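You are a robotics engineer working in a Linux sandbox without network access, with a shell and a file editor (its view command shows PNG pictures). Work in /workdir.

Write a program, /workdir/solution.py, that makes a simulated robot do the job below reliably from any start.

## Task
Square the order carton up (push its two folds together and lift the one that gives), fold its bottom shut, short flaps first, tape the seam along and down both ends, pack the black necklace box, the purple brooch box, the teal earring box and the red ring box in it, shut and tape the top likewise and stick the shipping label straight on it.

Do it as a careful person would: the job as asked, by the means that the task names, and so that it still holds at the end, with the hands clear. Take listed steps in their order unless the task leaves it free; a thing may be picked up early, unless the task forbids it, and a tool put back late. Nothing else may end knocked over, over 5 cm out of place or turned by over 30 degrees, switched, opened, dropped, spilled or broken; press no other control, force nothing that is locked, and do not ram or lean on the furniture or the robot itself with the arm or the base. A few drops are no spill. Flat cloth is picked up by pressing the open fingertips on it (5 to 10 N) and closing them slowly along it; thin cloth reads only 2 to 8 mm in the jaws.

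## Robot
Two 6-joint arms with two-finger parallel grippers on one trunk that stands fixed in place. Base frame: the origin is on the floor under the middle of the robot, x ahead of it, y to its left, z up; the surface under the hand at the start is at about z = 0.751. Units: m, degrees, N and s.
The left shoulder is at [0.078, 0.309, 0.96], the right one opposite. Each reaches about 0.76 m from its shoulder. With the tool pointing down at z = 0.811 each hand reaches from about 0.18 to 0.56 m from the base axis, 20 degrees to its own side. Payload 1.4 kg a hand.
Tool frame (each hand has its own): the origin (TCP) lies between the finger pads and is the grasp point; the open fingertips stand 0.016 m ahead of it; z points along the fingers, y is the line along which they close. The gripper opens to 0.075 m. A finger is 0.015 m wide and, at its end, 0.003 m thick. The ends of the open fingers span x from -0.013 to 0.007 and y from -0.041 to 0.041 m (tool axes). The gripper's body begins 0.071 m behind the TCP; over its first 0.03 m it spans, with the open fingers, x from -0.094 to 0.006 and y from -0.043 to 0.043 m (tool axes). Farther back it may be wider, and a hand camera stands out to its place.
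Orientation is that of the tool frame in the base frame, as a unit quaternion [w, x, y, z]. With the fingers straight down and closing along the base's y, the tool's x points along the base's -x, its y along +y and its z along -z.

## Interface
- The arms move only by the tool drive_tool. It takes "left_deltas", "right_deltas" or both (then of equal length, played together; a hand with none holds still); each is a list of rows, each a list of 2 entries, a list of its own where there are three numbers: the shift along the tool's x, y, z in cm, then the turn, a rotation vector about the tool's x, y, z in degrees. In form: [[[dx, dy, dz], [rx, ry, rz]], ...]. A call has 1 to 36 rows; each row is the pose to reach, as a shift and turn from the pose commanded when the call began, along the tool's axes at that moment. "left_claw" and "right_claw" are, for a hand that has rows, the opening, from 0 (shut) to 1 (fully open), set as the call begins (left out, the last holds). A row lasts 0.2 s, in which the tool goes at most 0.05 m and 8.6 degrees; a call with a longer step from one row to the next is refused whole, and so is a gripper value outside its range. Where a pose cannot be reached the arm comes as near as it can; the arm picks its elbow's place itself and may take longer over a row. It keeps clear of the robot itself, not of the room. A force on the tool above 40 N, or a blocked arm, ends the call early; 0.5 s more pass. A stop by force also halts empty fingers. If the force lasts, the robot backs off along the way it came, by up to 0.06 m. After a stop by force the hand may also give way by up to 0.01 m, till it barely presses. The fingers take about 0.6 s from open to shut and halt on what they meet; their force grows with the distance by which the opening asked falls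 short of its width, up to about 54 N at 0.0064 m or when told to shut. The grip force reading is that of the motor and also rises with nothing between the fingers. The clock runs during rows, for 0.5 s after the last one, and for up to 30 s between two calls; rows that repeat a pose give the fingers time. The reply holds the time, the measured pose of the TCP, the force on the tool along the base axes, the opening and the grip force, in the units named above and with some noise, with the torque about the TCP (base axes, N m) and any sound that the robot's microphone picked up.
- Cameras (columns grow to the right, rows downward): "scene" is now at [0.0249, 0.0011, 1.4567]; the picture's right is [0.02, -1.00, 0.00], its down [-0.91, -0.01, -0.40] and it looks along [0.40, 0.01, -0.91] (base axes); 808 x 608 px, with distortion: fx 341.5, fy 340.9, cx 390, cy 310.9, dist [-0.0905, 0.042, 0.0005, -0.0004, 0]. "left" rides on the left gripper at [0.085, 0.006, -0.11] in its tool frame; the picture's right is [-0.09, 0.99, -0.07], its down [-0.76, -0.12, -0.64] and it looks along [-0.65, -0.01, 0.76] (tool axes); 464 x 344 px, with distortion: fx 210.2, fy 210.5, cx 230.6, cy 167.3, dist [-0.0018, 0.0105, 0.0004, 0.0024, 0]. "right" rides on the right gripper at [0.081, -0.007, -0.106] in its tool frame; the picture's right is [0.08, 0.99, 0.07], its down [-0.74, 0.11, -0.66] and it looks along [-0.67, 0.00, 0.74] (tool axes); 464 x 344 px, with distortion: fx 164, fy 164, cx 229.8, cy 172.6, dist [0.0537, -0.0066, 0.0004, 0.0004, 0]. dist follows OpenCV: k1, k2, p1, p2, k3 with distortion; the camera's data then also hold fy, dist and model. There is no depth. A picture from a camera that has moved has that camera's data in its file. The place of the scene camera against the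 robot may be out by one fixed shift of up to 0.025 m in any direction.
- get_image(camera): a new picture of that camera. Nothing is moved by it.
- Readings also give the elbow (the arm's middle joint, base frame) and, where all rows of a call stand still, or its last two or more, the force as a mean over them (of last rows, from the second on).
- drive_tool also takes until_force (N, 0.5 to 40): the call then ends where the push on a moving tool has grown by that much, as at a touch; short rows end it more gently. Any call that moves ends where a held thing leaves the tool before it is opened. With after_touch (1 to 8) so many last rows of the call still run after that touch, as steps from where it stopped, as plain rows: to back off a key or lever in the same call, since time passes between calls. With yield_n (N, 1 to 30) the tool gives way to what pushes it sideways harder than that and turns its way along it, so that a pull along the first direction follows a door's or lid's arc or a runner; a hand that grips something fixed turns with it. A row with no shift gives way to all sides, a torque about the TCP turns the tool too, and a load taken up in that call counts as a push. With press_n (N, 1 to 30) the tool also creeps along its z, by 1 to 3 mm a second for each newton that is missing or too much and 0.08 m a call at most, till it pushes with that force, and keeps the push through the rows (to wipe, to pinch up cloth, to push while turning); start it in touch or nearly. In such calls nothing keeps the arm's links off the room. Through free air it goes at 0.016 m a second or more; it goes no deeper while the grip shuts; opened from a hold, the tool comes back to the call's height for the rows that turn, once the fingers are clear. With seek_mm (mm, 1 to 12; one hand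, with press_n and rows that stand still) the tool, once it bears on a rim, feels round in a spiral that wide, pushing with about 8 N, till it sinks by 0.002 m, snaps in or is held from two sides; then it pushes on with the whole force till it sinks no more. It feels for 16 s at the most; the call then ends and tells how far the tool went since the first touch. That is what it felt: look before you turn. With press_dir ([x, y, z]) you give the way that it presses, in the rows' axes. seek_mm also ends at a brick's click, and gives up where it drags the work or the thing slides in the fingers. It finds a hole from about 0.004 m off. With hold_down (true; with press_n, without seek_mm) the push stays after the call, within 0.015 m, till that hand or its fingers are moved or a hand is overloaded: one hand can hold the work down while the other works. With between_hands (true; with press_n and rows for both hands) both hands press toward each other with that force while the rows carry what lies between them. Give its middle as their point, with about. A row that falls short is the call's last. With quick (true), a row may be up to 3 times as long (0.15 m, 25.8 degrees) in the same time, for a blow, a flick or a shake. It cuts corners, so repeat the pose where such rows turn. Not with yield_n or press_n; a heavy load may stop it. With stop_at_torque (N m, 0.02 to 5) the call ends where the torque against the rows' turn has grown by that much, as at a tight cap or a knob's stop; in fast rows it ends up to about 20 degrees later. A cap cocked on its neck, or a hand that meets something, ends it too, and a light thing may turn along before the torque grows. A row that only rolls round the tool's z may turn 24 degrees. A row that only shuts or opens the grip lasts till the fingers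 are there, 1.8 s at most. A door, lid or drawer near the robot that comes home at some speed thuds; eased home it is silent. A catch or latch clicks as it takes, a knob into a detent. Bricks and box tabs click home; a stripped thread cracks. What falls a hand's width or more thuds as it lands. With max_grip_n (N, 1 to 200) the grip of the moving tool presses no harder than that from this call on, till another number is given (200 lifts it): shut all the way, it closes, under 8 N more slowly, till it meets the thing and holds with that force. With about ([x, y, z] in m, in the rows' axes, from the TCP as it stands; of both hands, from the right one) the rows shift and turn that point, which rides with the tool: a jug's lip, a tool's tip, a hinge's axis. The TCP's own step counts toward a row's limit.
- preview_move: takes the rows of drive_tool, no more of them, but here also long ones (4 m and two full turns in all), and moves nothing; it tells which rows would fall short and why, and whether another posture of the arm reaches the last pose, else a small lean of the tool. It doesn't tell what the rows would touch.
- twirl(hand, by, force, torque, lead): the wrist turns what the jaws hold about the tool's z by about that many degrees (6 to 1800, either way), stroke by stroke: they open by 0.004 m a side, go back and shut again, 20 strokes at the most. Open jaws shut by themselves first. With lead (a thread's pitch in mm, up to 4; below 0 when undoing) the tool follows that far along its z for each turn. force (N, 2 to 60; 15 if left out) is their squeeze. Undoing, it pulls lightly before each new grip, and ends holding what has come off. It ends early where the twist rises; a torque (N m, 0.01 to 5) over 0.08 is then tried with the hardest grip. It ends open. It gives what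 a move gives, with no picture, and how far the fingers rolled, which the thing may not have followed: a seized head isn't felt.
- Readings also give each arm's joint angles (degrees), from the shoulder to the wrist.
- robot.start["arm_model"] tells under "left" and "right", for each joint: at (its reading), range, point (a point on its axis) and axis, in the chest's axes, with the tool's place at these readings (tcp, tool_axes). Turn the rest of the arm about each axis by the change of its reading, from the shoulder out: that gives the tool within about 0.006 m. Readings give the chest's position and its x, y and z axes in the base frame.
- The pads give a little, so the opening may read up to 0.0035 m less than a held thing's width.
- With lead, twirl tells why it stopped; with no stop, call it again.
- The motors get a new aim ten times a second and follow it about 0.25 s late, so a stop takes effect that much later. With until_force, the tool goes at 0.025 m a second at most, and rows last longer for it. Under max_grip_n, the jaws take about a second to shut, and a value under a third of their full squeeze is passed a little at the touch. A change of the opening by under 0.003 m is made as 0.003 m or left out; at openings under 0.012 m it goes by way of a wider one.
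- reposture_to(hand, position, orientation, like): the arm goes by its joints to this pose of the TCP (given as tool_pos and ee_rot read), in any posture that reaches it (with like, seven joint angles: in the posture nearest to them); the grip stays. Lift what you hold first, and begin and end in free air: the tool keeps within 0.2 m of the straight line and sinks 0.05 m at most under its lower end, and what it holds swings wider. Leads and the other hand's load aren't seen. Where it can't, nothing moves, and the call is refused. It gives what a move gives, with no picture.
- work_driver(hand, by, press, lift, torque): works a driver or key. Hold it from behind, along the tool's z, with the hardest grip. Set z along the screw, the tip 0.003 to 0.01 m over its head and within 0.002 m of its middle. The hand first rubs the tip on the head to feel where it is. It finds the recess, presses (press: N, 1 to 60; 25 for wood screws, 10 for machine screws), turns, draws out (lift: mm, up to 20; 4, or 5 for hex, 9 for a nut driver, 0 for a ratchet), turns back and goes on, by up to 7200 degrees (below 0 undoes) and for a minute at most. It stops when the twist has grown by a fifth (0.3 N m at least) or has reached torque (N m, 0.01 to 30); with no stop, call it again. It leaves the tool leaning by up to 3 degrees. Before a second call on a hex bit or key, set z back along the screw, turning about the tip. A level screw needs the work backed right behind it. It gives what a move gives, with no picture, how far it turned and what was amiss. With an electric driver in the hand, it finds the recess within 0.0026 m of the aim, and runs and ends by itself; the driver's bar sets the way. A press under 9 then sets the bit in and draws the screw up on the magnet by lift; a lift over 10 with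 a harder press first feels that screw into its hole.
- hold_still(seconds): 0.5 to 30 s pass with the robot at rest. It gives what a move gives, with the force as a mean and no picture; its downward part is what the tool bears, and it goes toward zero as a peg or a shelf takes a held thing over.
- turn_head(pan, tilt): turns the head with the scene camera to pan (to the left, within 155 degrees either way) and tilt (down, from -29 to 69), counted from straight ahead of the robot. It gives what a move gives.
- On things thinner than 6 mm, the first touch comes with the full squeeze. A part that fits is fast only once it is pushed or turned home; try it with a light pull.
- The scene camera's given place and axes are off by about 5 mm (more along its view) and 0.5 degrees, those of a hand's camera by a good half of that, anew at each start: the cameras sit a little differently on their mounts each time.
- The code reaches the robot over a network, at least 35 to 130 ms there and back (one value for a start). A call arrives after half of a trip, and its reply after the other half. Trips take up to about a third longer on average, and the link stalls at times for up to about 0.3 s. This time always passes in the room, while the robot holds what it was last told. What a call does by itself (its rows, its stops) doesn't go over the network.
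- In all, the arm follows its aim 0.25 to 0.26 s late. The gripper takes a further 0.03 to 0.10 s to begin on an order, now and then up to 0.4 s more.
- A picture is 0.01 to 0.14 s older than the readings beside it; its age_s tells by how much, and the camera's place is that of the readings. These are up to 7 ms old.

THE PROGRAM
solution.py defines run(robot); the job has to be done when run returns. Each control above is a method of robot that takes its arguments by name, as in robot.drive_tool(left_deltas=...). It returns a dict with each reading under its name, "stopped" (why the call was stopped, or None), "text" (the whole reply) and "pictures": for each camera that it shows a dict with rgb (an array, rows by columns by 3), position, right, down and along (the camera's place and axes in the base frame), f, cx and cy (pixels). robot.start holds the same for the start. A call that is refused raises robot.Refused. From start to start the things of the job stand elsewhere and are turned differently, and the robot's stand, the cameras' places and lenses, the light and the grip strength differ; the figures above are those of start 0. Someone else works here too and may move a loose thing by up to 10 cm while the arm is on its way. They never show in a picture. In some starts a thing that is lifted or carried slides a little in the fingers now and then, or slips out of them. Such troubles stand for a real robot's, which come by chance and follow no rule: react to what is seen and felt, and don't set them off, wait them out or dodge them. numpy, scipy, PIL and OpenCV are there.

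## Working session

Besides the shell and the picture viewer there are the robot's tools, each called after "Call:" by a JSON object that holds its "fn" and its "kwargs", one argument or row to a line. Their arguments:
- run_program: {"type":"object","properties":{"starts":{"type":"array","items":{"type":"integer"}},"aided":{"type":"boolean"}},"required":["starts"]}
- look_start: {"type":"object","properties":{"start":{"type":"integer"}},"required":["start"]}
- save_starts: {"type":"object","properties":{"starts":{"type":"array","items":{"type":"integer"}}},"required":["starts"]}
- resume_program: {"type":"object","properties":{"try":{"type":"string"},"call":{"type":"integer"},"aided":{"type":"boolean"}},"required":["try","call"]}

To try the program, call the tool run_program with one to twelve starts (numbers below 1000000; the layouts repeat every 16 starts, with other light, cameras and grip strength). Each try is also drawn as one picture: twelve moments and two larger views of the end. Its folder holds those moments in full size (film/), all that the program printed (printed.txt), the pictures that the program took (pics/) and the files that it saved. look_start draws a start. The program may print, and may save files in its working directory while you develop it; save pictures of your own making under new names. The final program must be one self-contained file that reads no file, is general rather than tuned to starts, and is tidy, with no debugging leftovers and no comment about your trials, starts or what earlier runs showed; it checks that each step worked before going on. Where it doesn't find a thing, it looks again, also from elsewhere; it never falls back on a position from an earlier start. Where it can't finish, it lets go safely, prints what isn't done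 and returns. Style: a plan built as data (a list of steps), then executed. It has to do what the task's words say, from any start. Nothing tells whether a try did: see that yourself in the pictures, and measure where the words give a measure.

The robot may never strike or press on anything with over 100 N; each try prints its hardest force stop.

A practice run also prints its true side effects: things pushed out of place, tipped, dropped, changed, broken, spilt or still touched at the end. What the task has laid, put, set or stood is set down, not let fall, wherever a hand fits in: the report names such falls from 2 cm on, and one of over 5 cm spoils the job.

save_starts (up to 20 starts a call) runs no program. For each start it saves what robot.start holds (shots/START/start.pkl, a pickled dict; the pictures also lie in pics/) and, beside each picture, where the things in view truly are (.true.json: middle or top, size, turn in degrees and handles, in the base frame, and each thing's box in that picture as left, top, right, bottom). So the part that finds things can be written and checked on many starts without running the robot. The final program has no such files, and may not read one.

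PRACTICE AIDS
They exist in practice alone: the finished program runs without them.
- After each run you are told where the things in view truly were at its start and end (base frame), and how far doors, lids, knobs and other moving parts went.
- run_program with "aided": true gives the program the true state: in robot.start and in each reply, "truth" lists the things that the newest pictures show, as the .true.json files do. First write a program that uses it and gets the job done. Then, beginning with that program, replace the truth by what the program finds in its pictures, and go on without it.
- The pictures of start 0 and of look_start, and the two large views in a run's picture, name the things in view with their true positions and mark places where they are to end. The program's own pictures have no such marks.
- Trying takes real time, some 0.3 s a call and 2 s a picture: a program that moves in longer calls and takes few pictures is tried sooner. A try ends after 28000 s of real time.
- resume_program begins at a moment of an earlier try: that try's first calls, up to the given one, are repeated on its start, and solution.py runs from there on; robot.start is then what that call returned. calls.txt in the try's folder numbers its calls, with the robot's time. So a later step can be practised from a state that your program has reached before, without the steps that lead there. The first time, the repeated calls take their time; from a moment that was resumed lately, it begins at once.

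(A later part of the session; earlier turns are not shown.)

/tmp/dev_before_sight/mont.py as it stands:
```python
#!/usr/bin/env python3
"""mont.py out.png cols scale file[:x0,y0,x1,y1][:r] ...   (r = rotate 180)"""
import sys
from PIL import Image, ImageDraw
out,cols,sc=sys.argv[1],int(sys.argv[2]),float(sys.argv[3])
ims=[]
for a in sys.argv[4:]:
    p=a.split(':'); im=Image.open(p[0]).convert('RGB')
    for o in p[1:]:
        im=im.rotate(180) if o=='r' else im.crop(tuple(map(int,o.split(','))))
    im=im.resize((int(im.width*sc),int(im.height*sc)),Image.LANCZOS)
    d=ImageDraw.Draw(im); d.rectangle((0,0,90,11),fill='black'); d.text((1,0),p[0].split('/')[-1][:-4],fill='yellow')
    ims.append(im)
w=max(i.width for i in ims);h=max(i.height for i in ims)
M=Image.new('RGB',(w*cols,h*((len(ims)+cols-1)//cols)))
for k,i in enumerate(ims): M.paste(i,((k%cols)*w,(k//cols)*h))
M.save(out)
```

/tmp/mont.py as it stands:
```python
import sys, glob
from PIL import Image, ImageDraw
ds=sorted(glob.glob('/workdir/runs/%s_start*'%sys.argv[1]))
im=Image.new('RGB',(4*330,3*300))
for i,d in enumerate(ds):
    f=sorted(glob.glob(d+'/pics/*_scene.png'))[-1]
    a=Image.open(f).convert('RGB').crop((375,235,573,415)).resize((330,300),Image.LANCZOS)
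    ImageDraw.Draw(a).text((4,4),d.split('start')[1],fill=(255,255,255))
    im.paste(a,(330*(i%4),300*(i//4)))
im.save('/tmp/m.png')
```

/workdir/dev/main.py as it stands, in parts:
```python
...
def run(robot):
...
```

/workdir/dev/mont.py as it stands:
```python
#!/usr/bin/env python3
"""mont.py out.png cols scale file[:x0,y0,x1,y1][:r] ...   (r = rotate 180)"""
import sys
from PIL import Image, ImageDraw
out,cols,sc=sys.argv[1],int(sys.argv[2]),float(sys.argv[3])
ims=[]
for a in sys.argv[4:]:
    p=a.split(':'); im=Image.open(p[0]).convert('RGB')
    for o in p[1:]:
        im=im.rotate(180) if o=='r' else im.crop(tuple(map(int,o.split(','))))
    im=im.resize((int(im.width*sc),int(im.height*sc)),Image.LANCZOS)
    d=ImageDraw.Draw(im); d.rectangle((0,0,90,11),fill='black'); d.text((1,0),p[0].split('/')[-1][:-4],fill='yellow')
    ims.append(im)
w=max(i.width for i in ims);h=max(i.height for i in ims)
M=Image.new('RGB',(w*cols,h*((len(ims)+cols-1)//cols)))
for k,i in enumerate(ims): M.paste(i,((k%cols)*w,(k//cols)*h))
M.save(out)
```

```bash
cd /workdir && cmp solution.py dev/final_139.txt; sed -n 1,207p dev/pack.py; python3 dev/mont.py v/end139.png 4 2.2 $(for d in runs/139_*; do echo $(ls $d/pics/*scene.png | tail -1):385,195,565,360; done); for s in 6007 6051 6085 6102 6174; do echo $s hold: $(grep hold_still runs/139_start$s/calls.txt | awk '$1>40{printf "%s ",$1}'); paste <(grep get_image runs/139_start$s/calls.txt | awk '{print $1}') <(ls runs/139_start$s/pics | grep png | tail -n +4) > /tmp/map$s.txt; done
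```

```text
# ---------------------------------------------------------------- packing

# Where a box is set down in the carton (along, across), at which end the hand's camera is, the hand's pitch and lean,
# the grip's offset from the box's middle, and how far the box is then slid across.
Slot = namedtuple("Slot", "along across end pitch lean offset slide")
SLOTS = {"black necklace box": Slot(-0.03, 0.01, -1, 16, 11, -0.007, -0.052),
         "purple brooch box": Slot(-0.048, 0.02, -1, 15, 17, -0.02, 0),
         "teal earring box": Slot(0.052, 0.015, 1, 17, 13, -0.014, 0.03),
         "red ring box": Slot(0.068, -0.014, 1, 7, -7, -0.003, 0)}
BOX_GRIP, BOX_ROOM = 18, 0.022


def box_grasp(box, way, pitch, offset, lean=0.0, deep=0.0):
    R = turn(Z, way) @ box.R
    return box.p + R @ [offset, 0, box.size[2] / 2 - deep], R @ turn(X, lean) @ turn(Y, -pitch) @ frame(-Z, x=X)


def grasp_ways(box):
    return range(0, 360, 90 if box.size[0] == box.size[1] else 180)


def from_label(job, points):
    """How near some points come to the space under the label, whose glue side is bare where it stands out from the feeder."""
    label = job.things["label"]
    return distances(points, Block(label.p - FEEDER[2] / 2 * Z, label.R, [*LABEL[:2], FEEDER[2]]).blocks()).min()


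def grasp_cost(job, hand, name, box, pose):
    room, gap = job.room, min(FULL_GAP, box.size[1] + BOX_ROOM)
    others, table = room.blocks([name, "table"]), np.array(room.things["table"])
    return (sum(room.squeeze({hand: p}, gap, others, 0.015, table) for p in (pose, raised(pose, 0.06)))
            + 6 * max(0, 1 - from_label(job, hand_balls(pose, gap)[:, :3]) / 0.012) ** 2)


def past_neighbours(job, hand, name, pose):
    """A grasp moved a little to the side if a finger would otherwise come down on another thing."""
    def aside(by):
        return pose[0] + by * pose[1][:, 1] * LEVEL, pose[1]

    return aside(min((0, -0.005, 0.005), key=lambda by: grasp_cost(job, hand, name, job.things[name], aside(by)) + 350 * abs(by)))


def grasp_to_pack(job, name, box):
    holds = [(way, SLOTS[name].pitch, SLOTS[name].offset, 0, -0.002) for way in grasp_ways(box)]
    return min((grasp_cost(job, "right", name, box, box_grasp(box, *hold)), hold) for hold in holds)


def grasp_to_pass(job, name, box, hand="left"):
    """The handiest grasp. Fingers that lean sideways hold a box by its edges only, which counts against them."""
    found = [(tune(lambda x: grasp_cost(job, hand, name, box, box_grasp(box, way, *x)),
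                   [-10, 0, 0], [15, (box.size[0] - 0.04) / 6, 5], 4, 12), way) for way in grasp_ways(box)]
    return min((cost + (lean / 10) ** 2, cost, (way, pitch, offset, lean)) for ((pitch, offset, lean), cost), way in found)[1:]


def check_held(job, hand, name):
    check(-0.006 < job.arm[hand].gap - job.things[name].size[1] < 0.0065, f"the {name} is not between the fingers")


def pick_box(job, hand, name, choose):
    for _ in range(4):
        box = job.things[name]
        job.hold = choose(job, name, box)[1]
        job.go(hand, raised(box_grasp(box, *job.hold), 0.06), min(FULL_GAP, box.size[1] + BOX_ROOM))
        seen = see_box(job, name, hand)
        box = job.note(name, max((seen.shifted([0, 0, way]) for way in grasp_ways(seen)), key=lambda alike: np.sum(alike.R * box.R)))
        pose = box_grasp(box, *job.hold)
        if (np.array(apart(raised(pose, 0.06), job.arm[hand].aim)) < [0.01, 8]).all():
            break
    else:
        raise Trouble(f"the {name} does not lie still")
    log('  aside', np.round(1000 * (past_neighbours(job, hand, name, pose)[0] - pose[0])), np.round(job.hold, 3), [round(grasp_cost(job, hand, name, box, (pose[0] + by * pose[1][:, 1] * LEVEL, pose[1])), 1) for by in (-0.005, 0, 0.005)])
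    pose = past_neighbours(job, hand, name, pose)
    job.move({hand: [raised(pose, 0.035), pose]}, step=0.015)
    job.jaws(hand, 0, max_grip_n=BOX_GRIP)
    check_held(job, hand, name)
    job.room.carry(hand, name)
    out = NONE
    while from_label(job, filled(box.blocks()) + out) < 0.015:
        out = out - 0.01 * job.things["label"].R[:, 0]
    job.move({hand: [(pose[0] + out + up * Z, pose[1]) for up in (0.01, 0.05)]}, step=0.015)


def set_box_down(job, hand, usual=None, handy=False):
    """Set the held box down near a place (x, y, yaw), or near where it was; if handy, so that the right hand can pack it."""
    name = job.room.carried[hand]
    box, (way, *hold) = job.things[name], job.hold[:3]

    def laid(x):
        return Block([x[0], x[1], box.p[2]], turn(Z, x[2]), box.size)

    def cost(x):
        return (grasp_cost(job, hand, name, laid(x), box_grasp(laid(x), 0, *hold)) + 3 * job.crowding(laid(x), name)
                + (handy and grasp_to_pack(job, name, laid(x))[0]))

    x, _ = tune(cost, usual or [*box.p[:2], bearing(box.R[:, 0]) + way], [0.03, 0.035, 20], 6, 20)
    pose = box_grasp(laid(x), 0, *hold)
    job.go(hand, raised(pose, 0.05))
    check_held(job, hand, name)
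    job.move({hand: pose}, step=0.012)
    job.jaws(hand, box.size[1] + 0.018, max_grip_n=200)
    job.room.drop(hand)
    job.note(name, laid(x))
    job.move({hand: raised(pose, 0.05)})
    job.park(hand)
    see_box(job, name)


def make_room(job):
    """Put aside the boxes that lie where the carton is to be squared up."""
    needed = Block([*FOR_TUCKING[:2], job.room.level], turn(Z, FOR_TUCKING[2]), [LENGTH, WIDTH, DEPTH]).blocks()
    for name in BOXES:
        if distances(filled(job.things[name].blocks()), needed).min() < 0.02:
            pick_box(job, "left", name, grasp_to_pass)
            set_box_down(job, "left", [0.37, 0.2, 180])


def is_inside(carton, box):
    return (np.abs((box.p - carton.p) @ carton.R)[:2] < [LENGTH / 2, WIDTH / 2]).all()


def find_in_carton(job, name, view, up=0.0):
    score, box = find_box(view, name, job.things[name].size, job.carton.p * LEVEL + (job.room.level + 2 * CARD + up) * Z, LENGTH / 2)
    return score * is_inside(job.carton, box), box


def is_packed(job, name):
    if name in job.room.things or name in job.fallen:
        return False
    try:
        return bool(see(job, name, partial(find_in_carton, job, name), 1.3, job.carton.p, "right"))
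    except Trouble:
        return False
    finally:
        job.park("right")


def take_out_fallen_box(job, name):
    """A box that has slipped from the fingers is looked for; from the carton it is taken out again, to be packed properly."""
    if name not in job.fallen:
        return
    job.fallen.remove(name)
    score, box = find_on_table(job, job.look(), name, job.things[name].size, WORK, 0.4)
    note_seen(job, name, score, box, job.view, 'on the table?')
    if score > 2 and not is_inside(job.carton, box):
        job.note(name, box)
        return
    view = look_down_on(job, "right", job.carton.p)
    score, box = best(find_in_carton(job, name, view, up) for up in (0, 0.03))
    note_seen(job, name, score, box, view, np.hstack(grasp_to_pass(job, name, box, "right")))
    if score < 1.5:
        return
    check(grasp_to_pass(job, name, box, "right")[0] < 9, f"the {name} cannot be taken up again")
    try:
        job.note(name, box)
        pick_box(job, "right", name, partial(grasp_to_pass, hand="right"))
    finally:
        job.room.things.pop(name, None)
    set_box_down(job, "right", beside_carton(job), handy=True)


def beside_carton(job):
    return [0.39, job.carton.p[1] + 0.23, 130]


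def pack_box(job, name):
    slot, c = SLOTS[name], job.carton
    if grasp_to_pack(job, name, see_box(job, name))[0] > 2:
        pick_box(job, "left", name, grasp_to_pass)
        set_box_down(job, "left", beside_carton(job), handy=True)
    pick_box(job, "right", name, grasp_to_pack)
    _, width, height = job.things[name].size

    def inside(along, across, up, lean, behind):
        R = turn(X, lean)
        return (c.p + c.R @ ([along, across, up - DEPTH / 2 - 0.002] + R[:, 2] * behind),
                c.R @ R @ turn(Y, -slot.end * slot.pitch) @ frame(-Z, x=slot.end * X))

    def fingertip(across, up=0.0):
        return inside(slot.along - slot.end * 0.006, across, height - 0.004 + up, 3 + 280 * across, TIP[2])

    along, low = slot.along + slot.end * slot.offset, 0.013 + abs(math.sin(math.radians(slot.lean))) * width / 2 + height / 2
    way_in = [inside(*key, height / 2 + 0.002) for key in (
        (along - 0.1 * slot.along, 0, 0.19 + height / 2, 8), (along, slot.across / 2, low + 0.07, (slot.lean + 8) / 2),
        (along, slot.across, low + 0.025, slot.lean), (along, slot.across, low, slot.lean))]
    job.go("right", way_in[0])
    check_held(job, "right", name)
    check_unmoved(job)
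    job.move({"right": way_in[1:]}, step=0.012)
    job.jaws("right", width + 0.011, max_grip_n=200)
    job.room.drop("right")
    job.move({"right": way_in[2]}, step=0.012)
    if slot.slide:
        side = np.sign(slot.slide)
        first, last = slot.across - side * (width / 2 + 0.011), slot.across + slot.slide - side * (width / 2 + 0.004)
        job.move({"right": fingertip(slot.across, 0.026)}, step=0.01)
        job.jaws("right", 0)
        job.move({"right": [fingertip(first, 0.026), fingertip(first)]}, step=0.01)
        if side > 0:
            job.move({"right": [fingertip(last), fingertip(last - 0.006, 0.025)]}, step=0.01)
        else:
            for k in (0.35, 0.7, 1):
                spread = inside(slot.along + 0.006, first + k * (0.016 - first), height - 0.004, 13 - 5 * k, TIP[2])
                job.move({"right": spread}, step=0.004, claws={"right": 0.95 * k})
            job.jaws("right", 0.03)
    job.move({"right": way_in[1::-1]}, step=0.02)
6007 hold: 266 436
6051 hold: 229 330
6085 hold: 338
6102 hold: 316
6174 hold: 294
```

View /workdir/v/end139.png

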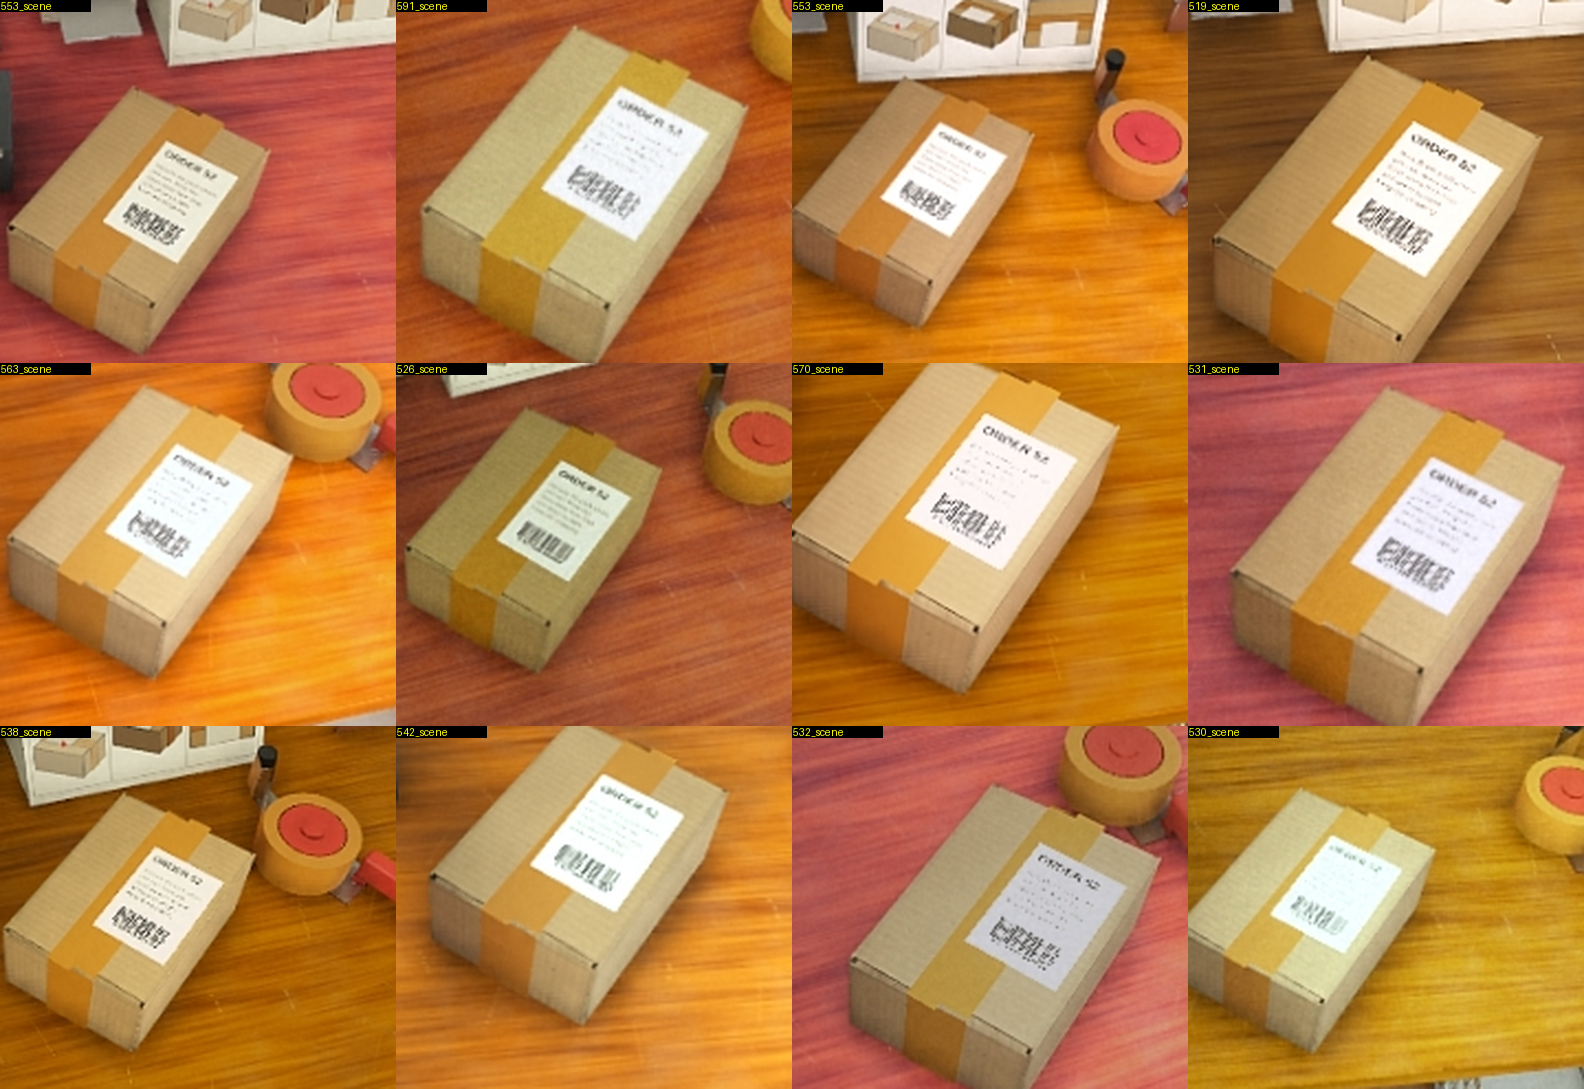

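```bash
cd /workdir; python3 - <<'E'
import glob,json,subprocess,numpy as np
fs=[]
for d in sorted(glob.glob('runs/139_*')):
    P=sorted(glob.glob(d+'/pics/*.png')); cams=''.join(p.split('_')[-1][0] for p in P)
    # last right picture followed by the longest run of scene pictures in the later part
    import re
    m=[x for x in re.finditer(r'rs{8,}',cams) if int(P[x.start()].split('/')[-1][:3])>300][0]
    fs.append(P[m.start()])
print([f[-20:] for f in fs])
subprocess.run(['python3','dev/mont.py','v/pack139.png','4','0.85']+fs)
g=[]
for s,h in ((6007,266),(6051,229),(6051,330),(6085,338),(6102,316),(6174,294)):
    M=[l.split() for l in open(f'/tmp/map{s}.txt') if len(l.split())==2]
    b=[(int(c),f) for c,f in M if int(c)<h]; a=[(int(c),f) for c,f in M if int(c)>h]
    bs=[x for x in b if 'scene' in x[1]][-1]; print(s,h,bs,b[-1],a[0])
    g.append([f'runs/139_start{s}/pics/{x[1]}:230,190,560,420' for x in (bs,a[0])])
subprocess.run(['python3','dev/mont.py','v/grip139.png','4','1.2']+sum(g,[]))
E
```

```text
['2/pics/399_right.png', '7/pics/384_right.png', '6/pics/401_right.png', '3/pics/368_right.png', '1/pics/413_right.png', '8/pics/374_right.png', '5/pics/419_right.png', '2/pics/380_right.png', '0/pics/389_right.png', '8/pics/384_right.png', '7/pics/374_right.png', '4/pics/372_right.png']
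6007 266 (261, '287_scene.png') (263, '289_left.png') (271, '297_scene.png')
6051 229 (219, '245_scene.png') (221, '247_left.png') (234, '261_scene.png')
6051 330 (320, '347_scene.png') (322, '349_left.png') (335, '362_scene.png')
6085 338 (333, '364_scene.png') (335, '366_right.png') (343, '374_scene.png')
6102 316 (306, '333_scene.png') (308, '335_left.png') (321, '348_scene.png')
6174 294 (289, '317_scene.png') (291, '319_right.png') (299, '327_scene.png')
```

View /workdir/v/pack139.png

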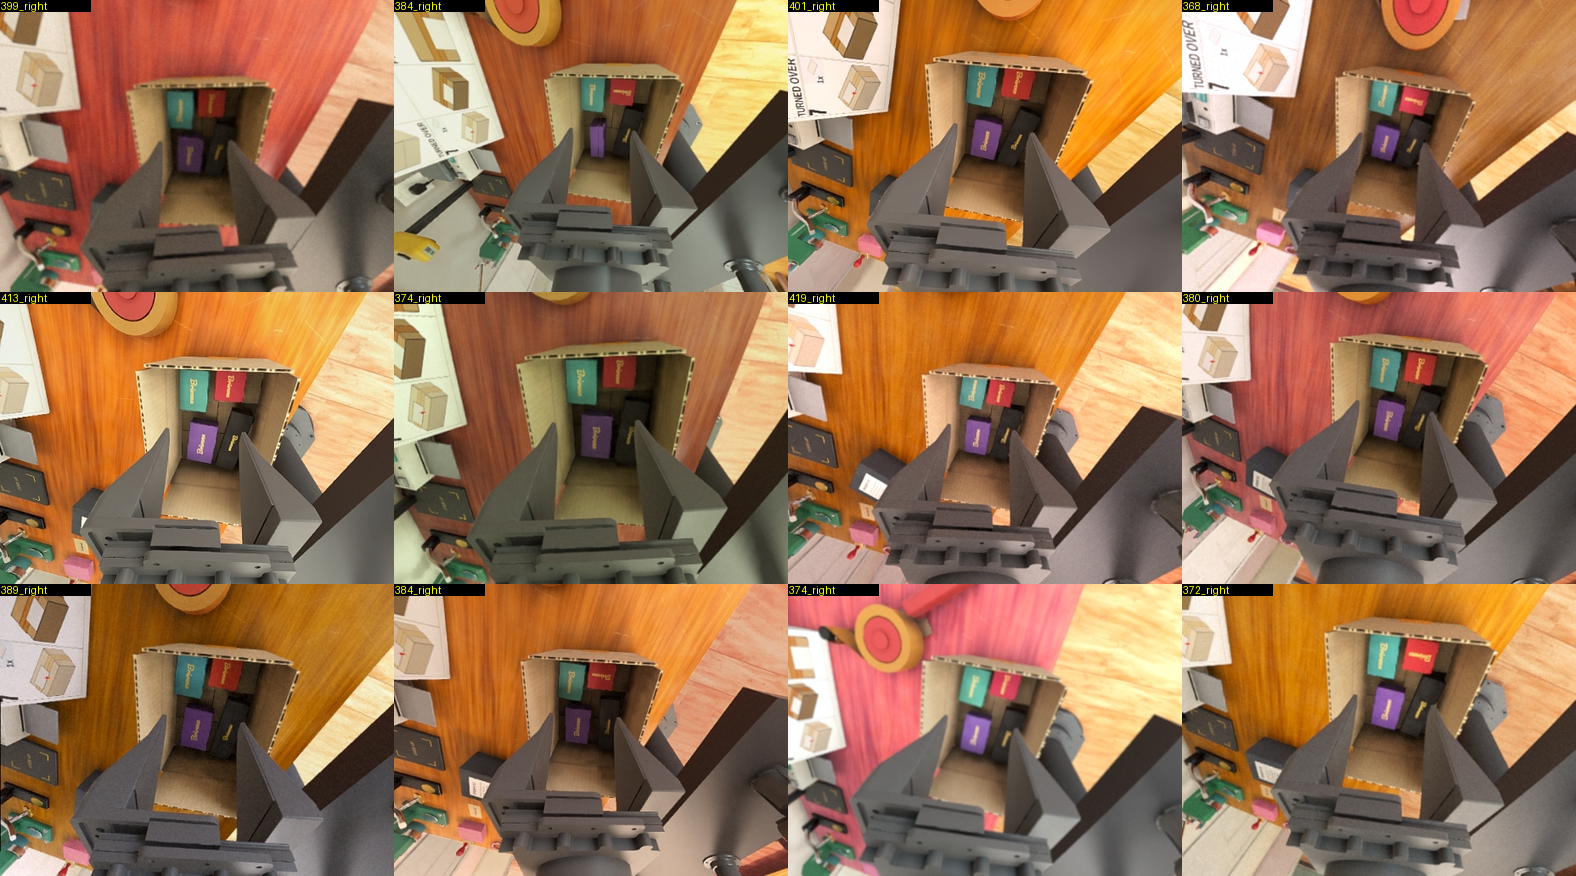

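View /workdir/v/grip139.png

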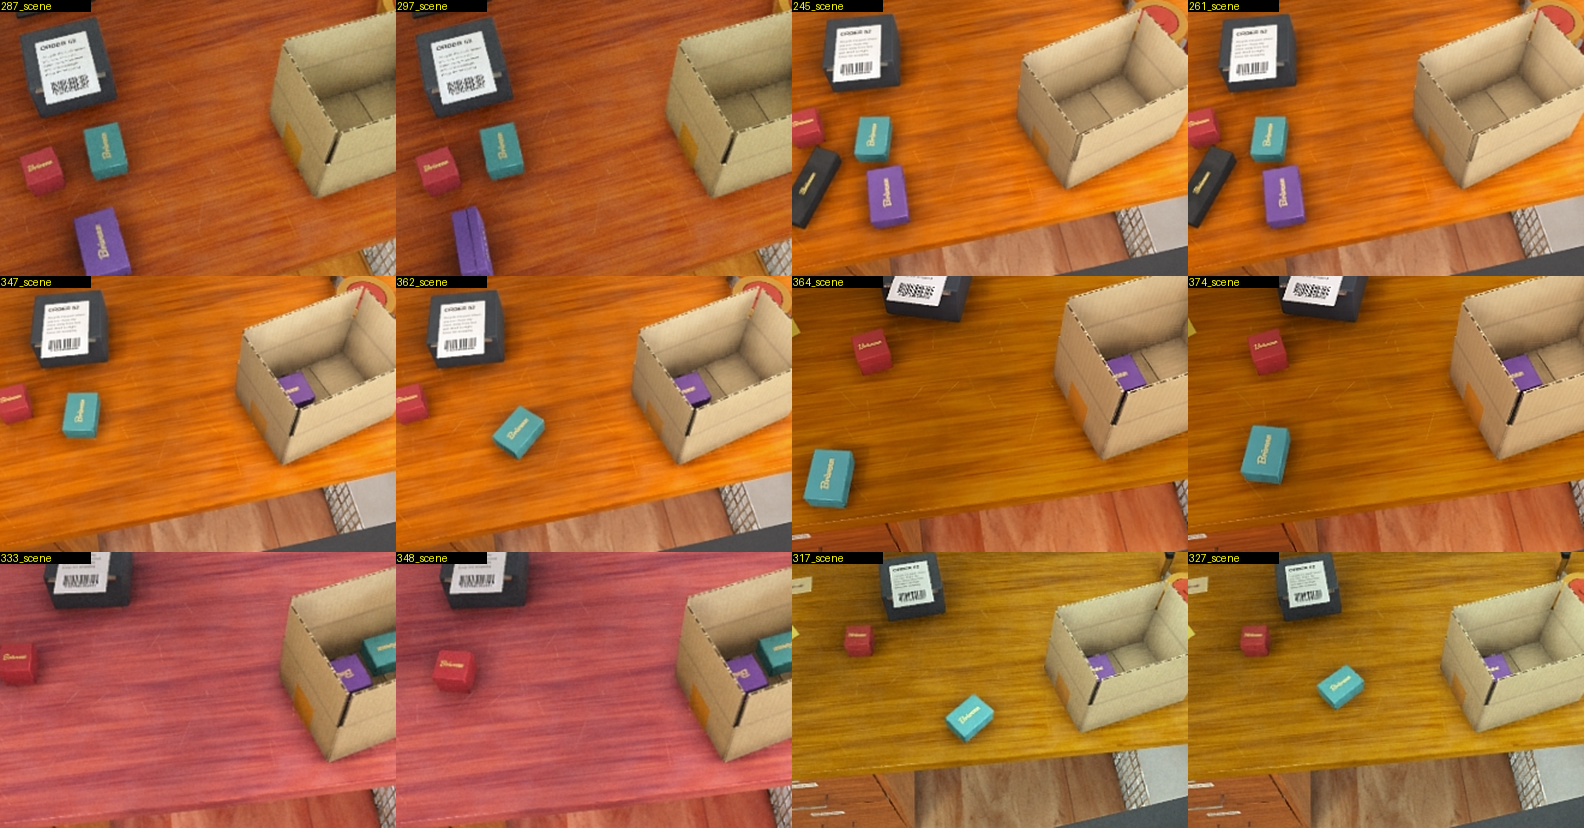

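```bash
cd /workdir && cmp solution.py dev/final_139.txt; for s in 7001 7019 7036 7055 7065 7083 7100 7119 7122 7143 7157 7178; do echo -n "$s:$((s%16)) "; ls -d runs/*start$s shots/$s 2>/dev/null; done
```

```text
7001:9 7019:11 7036:12 7055:15 7065:9 7083:11 7100:12 7119:15 7122:2 7143:7 7157:5 7178:10 
```

Call:
{"fn": "run_program", "kwargs": {
  "starts": [7001,7019,7036,7055,7065,7083,7100,7119,7122,7143,7157,7178]
}}

```text
start 7001: the program ran to its end; ended at 897 s after 498 calls; force stops 0; side effects: none; picture: runs/140_start7001/film.png
truly, at the start (base frame, m): black necklace box middle [0.378, 0.259, 0.759], turned -107.0 degrees; order carton inside top [0.454, -0.065, 0.82], turned -124.0 degrees; purple brooch box middle [0.32, 0.173, 0.761], turned -134.0 degrees; teal earring box middle [0.445, 0.169, 0.76], turned -94.0 degrees; red ring box middle [0.499, 0.29, 0.765], turned -102.0 degrees; shipping label middle [0.582, 0.181, 0.82], turned -88.0 degrees; order carton back bottom flap middle [0.339, -0.162, 0.755], turned to 0.0 degrees (shut 90.0, open 0.0); order carton front bottom flap middle [0.419, -0.041, 0.746], turned to 0.0 degrees (shut 90.0, open 0.0); order carton back wall middle [0.409, -0.209, 0.755], turned to 178.0 degrees (shut 90.0, open 0.0); order carton left bottom flap middle [0.44, -0.016, 0.752], turned to 0.0 degrees (shut 90.0, open 0.0); label feeder middle [0.608, 0.182, 0.782], turned -88.0 degrees; order carton left wall middle [0.507, -0.061, 0.752], turned to 2.0 degrees (shut 90.0, open 0.0); order carton back top flap middle [0.479, -0.255, 0.755], turned to 0.0 degrees (shut 90.0, open 0.0); order carton front top flap middle [0.559, -0.135, 0.746], turned to 0.0 degrees (shut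 90.0, open 0.0); order carton left top flap middle [0.575, -0.106, 0.752], turned to 0.0 degrees (shut 90.0, open 0.0); order slip middle [0.583, 0.473, 0.745], turned -90.0 degrees
truly, at the end (base frame, m): order carton middle [0.394, -0.27, 0.794], turned 136.0 degrees; red ring box middle [0.483, -0.273, 0.771], turned 135.0 degrees; shipping label middle [0.431, -0.24, 0.843], turned -134.0 degrees; order carton front top flap middle [0.42, -0.243, 0.841], turned to 90.3 degrees (shut 90.0, open 0.0); order slip middle [0.583, 0.473, 0.745], turned -90.0 degrees; order carton left top flap middle [0.492, -0.265, 0.838], turned to 90.0 degrees (shut 90.0, open 0.0); flower brooch middle [0.577, 0.583, 0.749], turned -180.0 degrees; order carton left wall middle [0.52, -0.289, 0.794], turned to 87.4 degrees (shut 90.0, open 0.0); order carton right top flap middle [0.394, -0.165, 0.838], turned to 90.0 degrees (shut 90.0, open 0.0); red tape gun middle [0.542, -0.382, 0.774], turned 28.0 degrees; order carton back top flap middle [0.467, -0.186, 0.841], turned to 90.3 degrees (shut 90.0, open 0.0); label feeder middle [0.608, 0.182, 0.782], turned -88.0 degrees; order carton right wall middle [0.367, -0.14, 0.794], turned to 87.4 degrees (shut 90.0, open 0.0)
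truly, parts that move: order carton back bottom flap turns from 90 (shut) to 0 (open) degrees: 0 at the start, -5.2 to 90.3 on the way, 90 at the end; order carton front bottom flap turns from 90 (shut) to 0 (open) degrees: 0 at the start, -0.7 to 90.4 on the way, 90.1 at the end; order carton back wall turns from 90 (shut) to 0 (open) degrees: 178 at the start, 45 to 178 on the way, 92.6 at the end; order carton left bottom flap turns from 90 (shut) to 0 (open) degrees: 0 at the start, 0 to 162.1 on the way, 89.9 at the end; order carton left wall turns from 90 (shut) to 0 (open) degrees: 2 at the start, 2 to 135 on the way, 87.4 at the end; order carton back top flap turns from 90 (shut) to 0 (open) degrees: 0 at the start, -3.4 to 90.3 on the way, 90.3 at the end; order carton front top flap turns from 90 (shut) to 0 (open) degrees: 0 at the start, -0.9 to 90.4 on the way, 90.3 at the end; order carton left top flap turns from 90 (shut) to 0 (open) degrees: 0 at the start, 0 to 128.5 on the way, 90 at the end
The order is packed, taped and labelled.

start 7019: the program ran to its end; ended at 959 s after 520 calls; force stops 0; side effects: none; picture: runs/140_start7019/film.png
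truly, at the start (base frame, m): black necklace box middle [0.503, 0.251, 0.767], turned 124.0 degrees; order carton inside top [0.503, -0.051, 0.829], turned -135.0 degrees; purple brooch box middle [0.437, 0.131, 0.769], turned 19.0 degrees; teal earring box middle [0.532, 0.101, 0.768], turned -110.0 degrees; red ring box middle [0.6, 0.167, 0.773], turned -106.0 degrees; shipping label middle [0.689, 0.095, 0.828], turned -95.0 degrees; order carton back bottom flap middle [0.371, -0.123, 0.763], turned to 0.0 degrees (shut 90.0, open 0.0); order carton back wall middle [0.431, -0.183, 0.763], turned to 178.0 degrees (shut 90.0, open 0.0); order carton front bottom flap middle [0.474, -0.021, 0.755], turned to 0.0 degrees (shut 90.0, open 0.0); order carton left bottom flap middle [0.499, 0.0, 0.761], turned to 0.0 degrees (shut 90.0, open 0.0); order carton back top flap middle [0.49, -0.242, 0.763], turned to 0.0 degrees (shut 90.0, open 0.0); order carton left wall middle [0.556, -0.057, 0.761], turned to 2.0 degrees (shut 90.0, open 0.0); order carton front top flap middle [0.593, -0.14, 0.755], turned to 0.0 degrees (shut 90.0, open 0.0); order carton left top flap middle [0.613, -0.114, 0.761], turned to 0.0 degrees (shut 90.0, open 0.0)
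truly, at the end (base frame, m): order carton middle [0.413, -0.259, 0.802], turned 133.0 degrees; red ring box middle [0.498, -0.266, 0.779], turned 43.0 degrees; shipping label middle [0.444, -0.227, 0.851], turned -137.0 degrees; order carton front top flap middle [0.44, -0.234, 0.849], turned to 90.3 degrees (shut 90.0, open 0.0); order carton left top flap middle [0.512, -0.258, 0.846], turned to 90.0 degrees (shut 90.0, open 0.0); red tape gun middle [0.548, -0.444, 0.782], turned 14.0 degrees; order carton left wall middle [0.538, -0.284, 0.802], turned to 87.4 degrees (shut 90.0, open 0.0); order carton right top flap middle [0.419, -0.154, 0.846], turned to 90.0 degrees (shut 90.0, open 0.0); order carton back top flap middle [0.49, -0.178, 0.849], turned to 90.3 degrees (shut 90.0, open 0.0)
truly, parts that move: order carton back bottom flap turns from 90 (shut) to 0 (open) degrees: 0 at the start, -4.1 to 90.3 on the way, 90.1 at the end; order carton back wall turns from 90 (shut) to 0 (open) degrees: 178 at the start, 45 to 178 on the way, 92.6 at the end; order carton front bottom flap turns from 90 (shut) to 0 (open) degrees: 0 at the start, -2.2 to 90.4 on the way, 90.1 at the end; order carton left bottom flap turns from 90 (shut) to 0 (open) degrees: 0 at the start, 0 to 163.6 on the way, 89.7 at the end; order carton back top flap turns from 90 (shut) to 0 (open) degrees: 0 at the start, -1.7 to 90.3 on the way, 90.3 at the end; order carton left wall turns from 90 (shut) to 0 (open) degrees: 2 at the start, 2 to 135 on the way, 87.4 at the end; order carton front top flap turns from 90 (shut) to 0 (open) degrees: 0 at the start, -1.3 to 90.4 on the way, 90.3 at the end; order carton left top flap turns from 90 (shut) to 0 (open) degrees: 0 at the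 start, 0 to 128.6 on the way, 90 at the end
The order is packed, taped and labelled.

start 7036: the program ran to its end; ended at 868 s after 501 calls; force stops 0; side effects: none; picture: runs/140_start7036/film.png
truly, at the start (base frame, m): black necklace box middle [0.356, 0.255, 0.756], turned -67.0 degrees; order carton inside top [0.46, -0.052, 0.817], turned -98.0 degrees; purple brooch box middle [0.378, 0.132, 0.758], turned -14.0 degrees; teal earring box middle [0.491, 0.148, 0.757], turned -79.0 degrees; red ring box middle [0.484, 0.244, 0.762], turned -101.0 degrees; shipping label middle [0.602, 0.173, 0.817], turned -91.0 degrees; order carton front bottom flap middle [0.419, -0.046, 0.743], turned to 0.0 degrees (shut 90.0, open 0.0); order carton left bottom flap middle [0.426, -0.014, 0.749], turned to 0.0 degrees (shut 90.0, open 0.0); order carton back bottom flap middle [0.4, -0.19, 0.752], turned to 0.0 degrees (shut 90.0, open 0.0); order carton left wall middle [0.506, -0.025, 0.749], turned to 2.0 degrees (shut 90.0, open 0.0); order carton back wall middle [0.483, -0.201, 0.752], turned to 178.0 degrees (shut 90.0, open 0.0); order carton left top flap middle [0.587, -0.036, 0.749], turned to 0.0 degrees (shut 90.0, open 0.0); order carton front top flap middle [0.586, -0.068, 0.743], turned to 0.0 degrees (shut 90.0, open 0.0); order carton back top flap middle [0.567, -0.212, 0.752], turned to 0.0 degrees (shut 90.0, open 0.0); label feeder middle [0.628, 0.172, 0.779], turned -91.0 degrees
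truly, at the end (base frame, m): order carton middle [0.398, -0.269, 0.791], turned 133.0 degrees; red ring box middle [0.483, -0.275, 0.768], turned 43.0 degrees; shipping label middle [0.434, -0.234, 0.84], turned -136.0 degrees; order carton front top flap middle [0.425, -0.244, 0.838], turned to 90.3 degrees (shut 90.0, open 0.0); order carton left top flap middle [0.496, -0.268, 0.835], turned to 90.0 degrees (shut 90.0, open 0.0); order slip middle [0.56, 0.454, 0.742], turned -145.0 degrees; flower brooch middle [0.552, 0.572, 0.747], turned -175.0 degrees; order carton left wall middle [0.523, -0.293, 0.791], turned to 87.3 degrees (shut 90.0, open 0.0); order carton right top flap middle [0.403, -0.164, 0.835], turned to 90.0 degrees (shut 90.0, open 0.0); order carton back top flap middle [0.475, -0.188, 0.838], turned to 90.3 degrees (shut 90.0, open 0.0); order carton right wall middle [0.377, -0.138, 0.791], turned to 87.3 degrees (shut 90.0, open 0.0); red tape gun middle [0.599, -0.411, 0.771], turned 3.0 degrees; bead bracelet middle [0.564, 0.673, 0.748]
truly, parts that move: order carton front bottom flap turns from 90 (shut) to 0 (open) degrees: 0 at the start, -3.9 to 90.3 on the way, 90.1 at the end; order carton left bottom flap turns from 90 (shut) to 0 (open) degrees: 0 at the start, 0 to 163 on the way, 89.7 at the end; order carton back bottom flap turns from 90 (shut) to 0 (open) degrees: 0 at the start, -5.1 to 90.3 on the way, 90.1 at the end; order carton left wall turns from 90 (shut) to 0 (open) degrees: 2 at the start, 2 to 135 on the way, 87.3 at the end; order carton back wall turns from 90 (shut) to 0 (open) degrees: 178 at the start, 45 to 178 on the way, 92.7 at the end; order carton left top flap turns from 90 (shut) to 0 (open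) degrees: 0 at the start, -0.1 to 128.6 on the way, 90 at the end; order carton front top flap turns from 90 (shut) to 0 (open) degrees: 0 at the start, -0.7 to 90.3 on the way, 90.3 at the end; order carton back top flap turns from 90 (shut) to 0 (open) degrees: 0 at the start, -2.7 to 90.3 on the way, 90.3 at the end
The order is packed, taped and labelled.

start 7055: the program ran to its end; ended at 871 s after 510 calls; force stops 0; side effects: none; picture: runs/140_start7055/film.png
truly, at the start (base frame, m): order carton middle [0.456, -0.072, 0.743], turned -88.0 degrees; black necklace box middle [0.349, 0.254, 0.755], turned 80.0 degrees; order carton inside top [0.414, -0.074, 0.817], turned -88.0 degrees; purple brooch box middle [0.334, 0.165, 0.757], turned -141.0 degrees; teal earring box middle [0.449, 0.181, 0.756], turned -123.0 degrees; red ring box middle [0.473, 0.312, 0.761], turned -74.0 degrees; shipping label middle [0.594, 0.181, 0.816], turned -79.0 degrees; order carton left bottom flap middle [0.374, -0.043, 0.749], turned to 0.0 degrees (shut 90.0, open 0.0); order carton front bottom flap middle [0.372, -0.075, 0.743], turned to 0.0 degrees (shut 90.0, open 0.0); order carton back bottom flap middle [0.377, -0.22, 0.751], turned to 0.0 degrees (shut 90.0, open 0.0); order carton left wall middle [0.454, -0.04, 0.749], turned to 2.0 degrees (shut 90.0, open 0.0); flower brooch middle [0.518, 0.578, 0.746], turned -174.0 degrees; bead bracelet middle [0.527, 0.679, 0.747]; order slip middle [0.535, 0.469, 0.741], turned -84.0 degrees; order carton back wall middle [0.461, -0.217, 0.751], turned to 178.0 degrees (shut 90.0, open 0.0); order carton left top flap middle [0.535, -0.037, 0.749], turned to 0.0 degrees (shut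 90.0, open 0.0)
truly, at the end (base frame, m): order carton middle [0.405, -0.262, 0.79], turned 133.0 degrees; red ring box middle [0.494, -0.269, 0.767], turned 132.0 degrees; shipping label middle [0.438, -0.229, 0.839], turned -137.0 degrees; order slip middle [0.535, 0.469, 0.741], turned -84.0 degrees; order carton front top flap middle [0.432, -0.237, 0.837], turned to 90.3 degrees (shut 90.0, open 0.0); flower brooch middle [0.518, 0.578, 0.746], turned -174.0 degrees; order carton left top flap middle [0.503, -0.261, 0.834], turned to 90.0 degrees (shut 90.0, open 0.0); order carton left wall middle [0.53, -0.287, 0.79], turned to 87.4 degrees (shut 90.0, open 0.0); red tape gun middle [0.562, -0.397, 0.77], turned 46.0 degrees; order carton right top flap middle [0.411, -0.157, 0.834], turned to 90.0 degrees (shut 90.0, open 0.0); bead bracelet middle [0.527, 0.679, 0.747]; order carton back top flap middle [0.482, -0.181, 0.837], turned to 90.3 degrees (shut 90.0, open 0.0); gift box lid middle [0.648, 0.588, 0.768], turned -171.0 degrees; hang tag middle [0.662, 0.463, 0.741], turned -79.0 degrees
truly, parts that move: order carton left bottom flap turns from 90 (shut) to 0 (open) degrees: 0 at the start, 0 to 164.3 on the way, 89.8 at the end; order carton front bottom flap turns from 90 (shut) to 0 (open) degrees: 0 at the start, -5.8 to 90.4 on the way, 90.1 at the end; order carton back bottom flap turns from 90 (shut) to 0 (open) degrees: 0 at the start, -16.1 to 90.3 on the way, 90.1 at the end; order carton left wall turns from 90 (shut) to 0 (open) degrees: 2 at the start, 2 to 135 on the way, 87.4 at the end; order carton back wall turns from 90 (shut) to 0 (open) degrees: 178 at the start, 45 to 178 on the way, 92.6 at the end; order carton left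 top flap turns from 90 (shut) to 0 (open) degrees: 0 at the start, -0.7 to 128.6 on the way, 90 at the end; order carton back top flap turns from 90 (shut) to 0 (open) degrees: 0 at the start, -3.7 to 90.3 on the way, 90.3 at the end; order carton front top flap turns from 90 (shut) to 0 (open) degrees: 0 at the start, -1.3 to 90.3 on the way, 90.3 at the end
Trouble while trying to pack the red ring box: a move was stopped (stopped in row 4 (right hand): the held thing left the tool; the commanded pose is now the measured one).
The order is packed, taped and labelled.

start 7065: the program ran to its end; ended at 898 s after 496 calls; force stops 0; side effects: none; picture: runs/140_start7065/film.png
truly, at the start (base frame, m): black necklace box middle [0.378, 0.26, 0.759], turned -107.0 degrees; order carton inside top [0.454, -0.064, 0.82], turned -124.0 degrees; purple brooch box middle [0.32, 0.173, 0.761], turned -134.0 degrees; teal earring box middle [0.445, 0.169, 0.76], turned -94.0 degrees; red ring box middle [0.498, 0.29, 0.765], turned -102.0 degrees; shipping label middle [0.582, 0.181, 0.82], turned -88.0 degrees; order carton back bottom flap middle [0.339, -0.162, 0.755], turned to 0.0 degrees (shut 90.0, open 0.0); order carton right bottom flap middle [0.324, -0.191, 0.749], turned to -0.0 degrees (shut 90.0, open 0.0); order carton front bottom flap middle [0.419, -0.041, 0.746], turned to 0.0 degrees (shut 90.0, open 0.0); order carton left bottom flap middle [0.44, -0.016, 0.752], turned to 0.0 degrees (shut 90.0, open 0.0); label feeder middle [0.608, 0.182, 0.782], turned -88.0 degrees; order carton back wall middle [0.409, -0.208, 0.755], turned to 178.0 degrees (shut 90.0, open 0.0); order carton left wall middle [0.507, -0.061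, 0.752], turned to 2.0 degrees (shut 90.0, open 0.0); order carton back top flap middle [0.479, -0.255, 0.755], turned to 0.0 degrees (shut 90.0, open 0.0); order carton front top flap middle [0.559, -0.134, 0.746], turned to 0.0 degrees (shut 90.0, open 0.0); order carton left top flap middle [0.575, -0.105, 0.752], turned to 0.0 degrees (shut 90.0, open 0.0)
truly, at the end (base frame, m): order carton middle [0.402, -0.273, 0.794], turned 134.0 degrees; red ring box middle [0.492, -0.278, 0.771], turned -47.0 degrees; shipping label middle [0.441, -0.24, 0.843], turned -135.0 degrees; order carton front top flap middle [0.428, -0.248, 0.841], turned to 90.3 degrees (shut 90.0, open 0.0); order slip middle [0.583, 0.474, 0.745], turned -90.0 degrees; order carton left top flap middle [0.5, -0.27, 0.838], turned to 90.0 degrees (shut 90.0, open 0.0); flower brooch middle [0.577, 0.584, 0.749], turned -180.0 degrees; order carton left wall middle [0.527, -0.295, 0.794], turned to 87.3 degrees (shut 90.0, open 0.0); order carton right top flap middle [0.405, -0.168, 0.838], turned to 90.0 degrees (shut 90.0, open 0.0); red tape gun middle [0.544, -0.386, 0.774], turned 27.0 degrees; order carton back top flap middle [0.477, -0.191, 0.841], turned to 90.3 degrees (shut 90.0, open 0.0); label feeder middle [0.607, 0.182, 0.782], turned -88.0 degrees
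truly, parts that move: order carton back bottom flap turns from 90 (shut) to 0 (open) degrees: 0 at the start, -6.2 to 90.3 on the way, 90 at the end; order carton right bottom flap turns from 90 (shut) to 0 (open) degrees: -0 at the start, -0 to 165.9 on the way, 89.7 at the end; order carton front bottom flap turns from 90 (shut) to 0 (open) degrees: 0 at the start, -1.9 to 90.4 on the way, 90 at the end; order carton left bottom flap turns from 90 (shut) to 0 (open) degrees: 0 at the start, 0 to 162.8 on the way, 89.9 at the end; order carton back wall turns from 90 (shut) to 0 (open) degrees: 178 at the start, 45 to 178 on the way, 92.7 at the end; order carton left wall turns from 90 (shut) to 0 (open) degrees: 2 at the start, 2 to 135 on the way, 87.3 at the end; order carton back top flap turns from 90 (shut) to 0 (open) degrees: 0 at the start, -2.4 to 90.3 on the way, 90.3 at the end; order carton front top flap turns from 90 (shut) to 0 (open) degrees: 0 at the start, -0.7 to 90.4 on the way, 90.3 at the end
The order is packed, taped and labelled.

start 7083: the program ran to its end; ended at 938 s after 504 calls; force stops 0; side effects: none; picture: runs/140_start7083/film.png
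truly, at the start (base frame, m): black necklace box middle [0.503, 0.251, 0.767], turned 124.0 degrees; order carton inside top [0.503, -0.051, 0.829], turned -135.0 degrees; purple brooch box middle [0.437, 0.13, 0.769], turned 19.0 degrees; teal earring box middle [0.532, 0.101, 0.768], turned -110.0 degrees; red ring box middle [0.6, 0.167, 0.773], turned -106.0 degrees; shipping label middle [0.689, 0.094, 0.828], turned -95.0 degrees; order carton back bottom flap middle [0.371, -0.123, 0.763], turned to 0.0 degrees (shut 90.0, open 0.0); order carton right bottom flap middle [0.35, -0.149, 0.757], turned to -0.0 degrees (shut 90.0, open 0.0); order carton back wall middle [0.431, -0.183, 0.763], turned to 178.0 degrees (shut 90.0, open 0.0); order carton front bottom flap middle [0.474, -0.021, 0.755], turned to 0.0 degrees (shut 90.0, open 0.0); order carton left bottom flap middle [0.499, 0.0, 0.761], turned to 0.0 degrees (shut 90.0, open 0.0); order carton back top flap middle [0.49, -0.242, 0.763], turned to 0.0 degrees (shut 90.0, open 0.0); order carton left wall middle [0.556, -0.057, 0.761], turned to 2.0 degrees (shut 90.0, open 0.0); order carton front top flap middle [0.593, -0.14, 0.755], turned to 0.0 degrees (shut 90.0, open 0.0); order carton left top flap middle [0.613, -0.115, 0.761], turned to 0.0 degrees (shut 90.0, open 0.0); label feeder middle [0.715, 0.092, 0.791], turned -95.0 degrees
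truly, at the end (base frame, m): order carton middle [0.411, -0.265, 0.802], turned 133.0 degrees; red ring box middle [0.503, -0.276, 0.78], turned 43.0 degrees; shipping label middle [0.443, -0.233, 0.851], turned -136.0 degrees; order carton front top flap middle [0.438, -0.24, 0.849], turned to 90.3 degrees (shut 90.0, open 0.0); order carton left top flap middle [0.51, -0.264, 0.846], turned to 90.0 degrees (shut 90.0, open 0.0); red tape gun middle [0.546, -0.439, 0.782], turned 14.0 degrees; order carton left wall middle [0.536, -0.289, 0.802], turned to 87.3 degrees (shut 90.0, open 0.0); order carton right top flap middle [0.416, -0.16, 0.846], turned to 90.0 degrees (shut 90.0, open 0.0); order carton back top flap middle [0.487, -0.184, 0.849], turned to 90.3 degrees (shut 90.0, open 0.0)
truly, parts that move: order carton back bottom flap turns from 90 (shut) to 0 (open) degrees: 0 at the start, -5.7 to 90.3 on the way, 90 at the end; order carton right bottom flap turns from 90 (shut) to 0 (open) degrees: -0 at the start, -2.9 to 166 on the way, 89.7 at the end; order carton back wall turns from 90 (shut) to 0 (open) degrees: 178 at the start, 45 to 178 on the way, 92.7 at the end; order carton front bottom flap turns from 90 (shut) to 0 (open) degrees: 0 at the start, -1.5 to 90.4 on the way, 90 at the end; order carton left bottom flap turns from 90 (shut) to 0 (open) degrees: 0 at the start, 0 to 161.6 on the way, 89.7 at the end; order carton back top flap turns from 90 (shut) to 0 (open) degrees: 0 at the start, -3.5 to 90.3 on the way, 90.3 at the end; order carton left wall turns from 90 (shut) to 0 (open) degrees: 2 at the start, 2 to 135 on the way, 87.3 at the end; order carton front top flap turns from 90 (shut) to 0 (open) degrees: 0 at the start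, -1.3 to 90.4 on the way, 90.3 at the end
The order is packed, taped and labelled.

start 7100: the program ran to its end; ended at 1199 s after 656 calls; force stops 1, the hardest at 40 N; side effects: none; picture: runs/140_start7100/film.png
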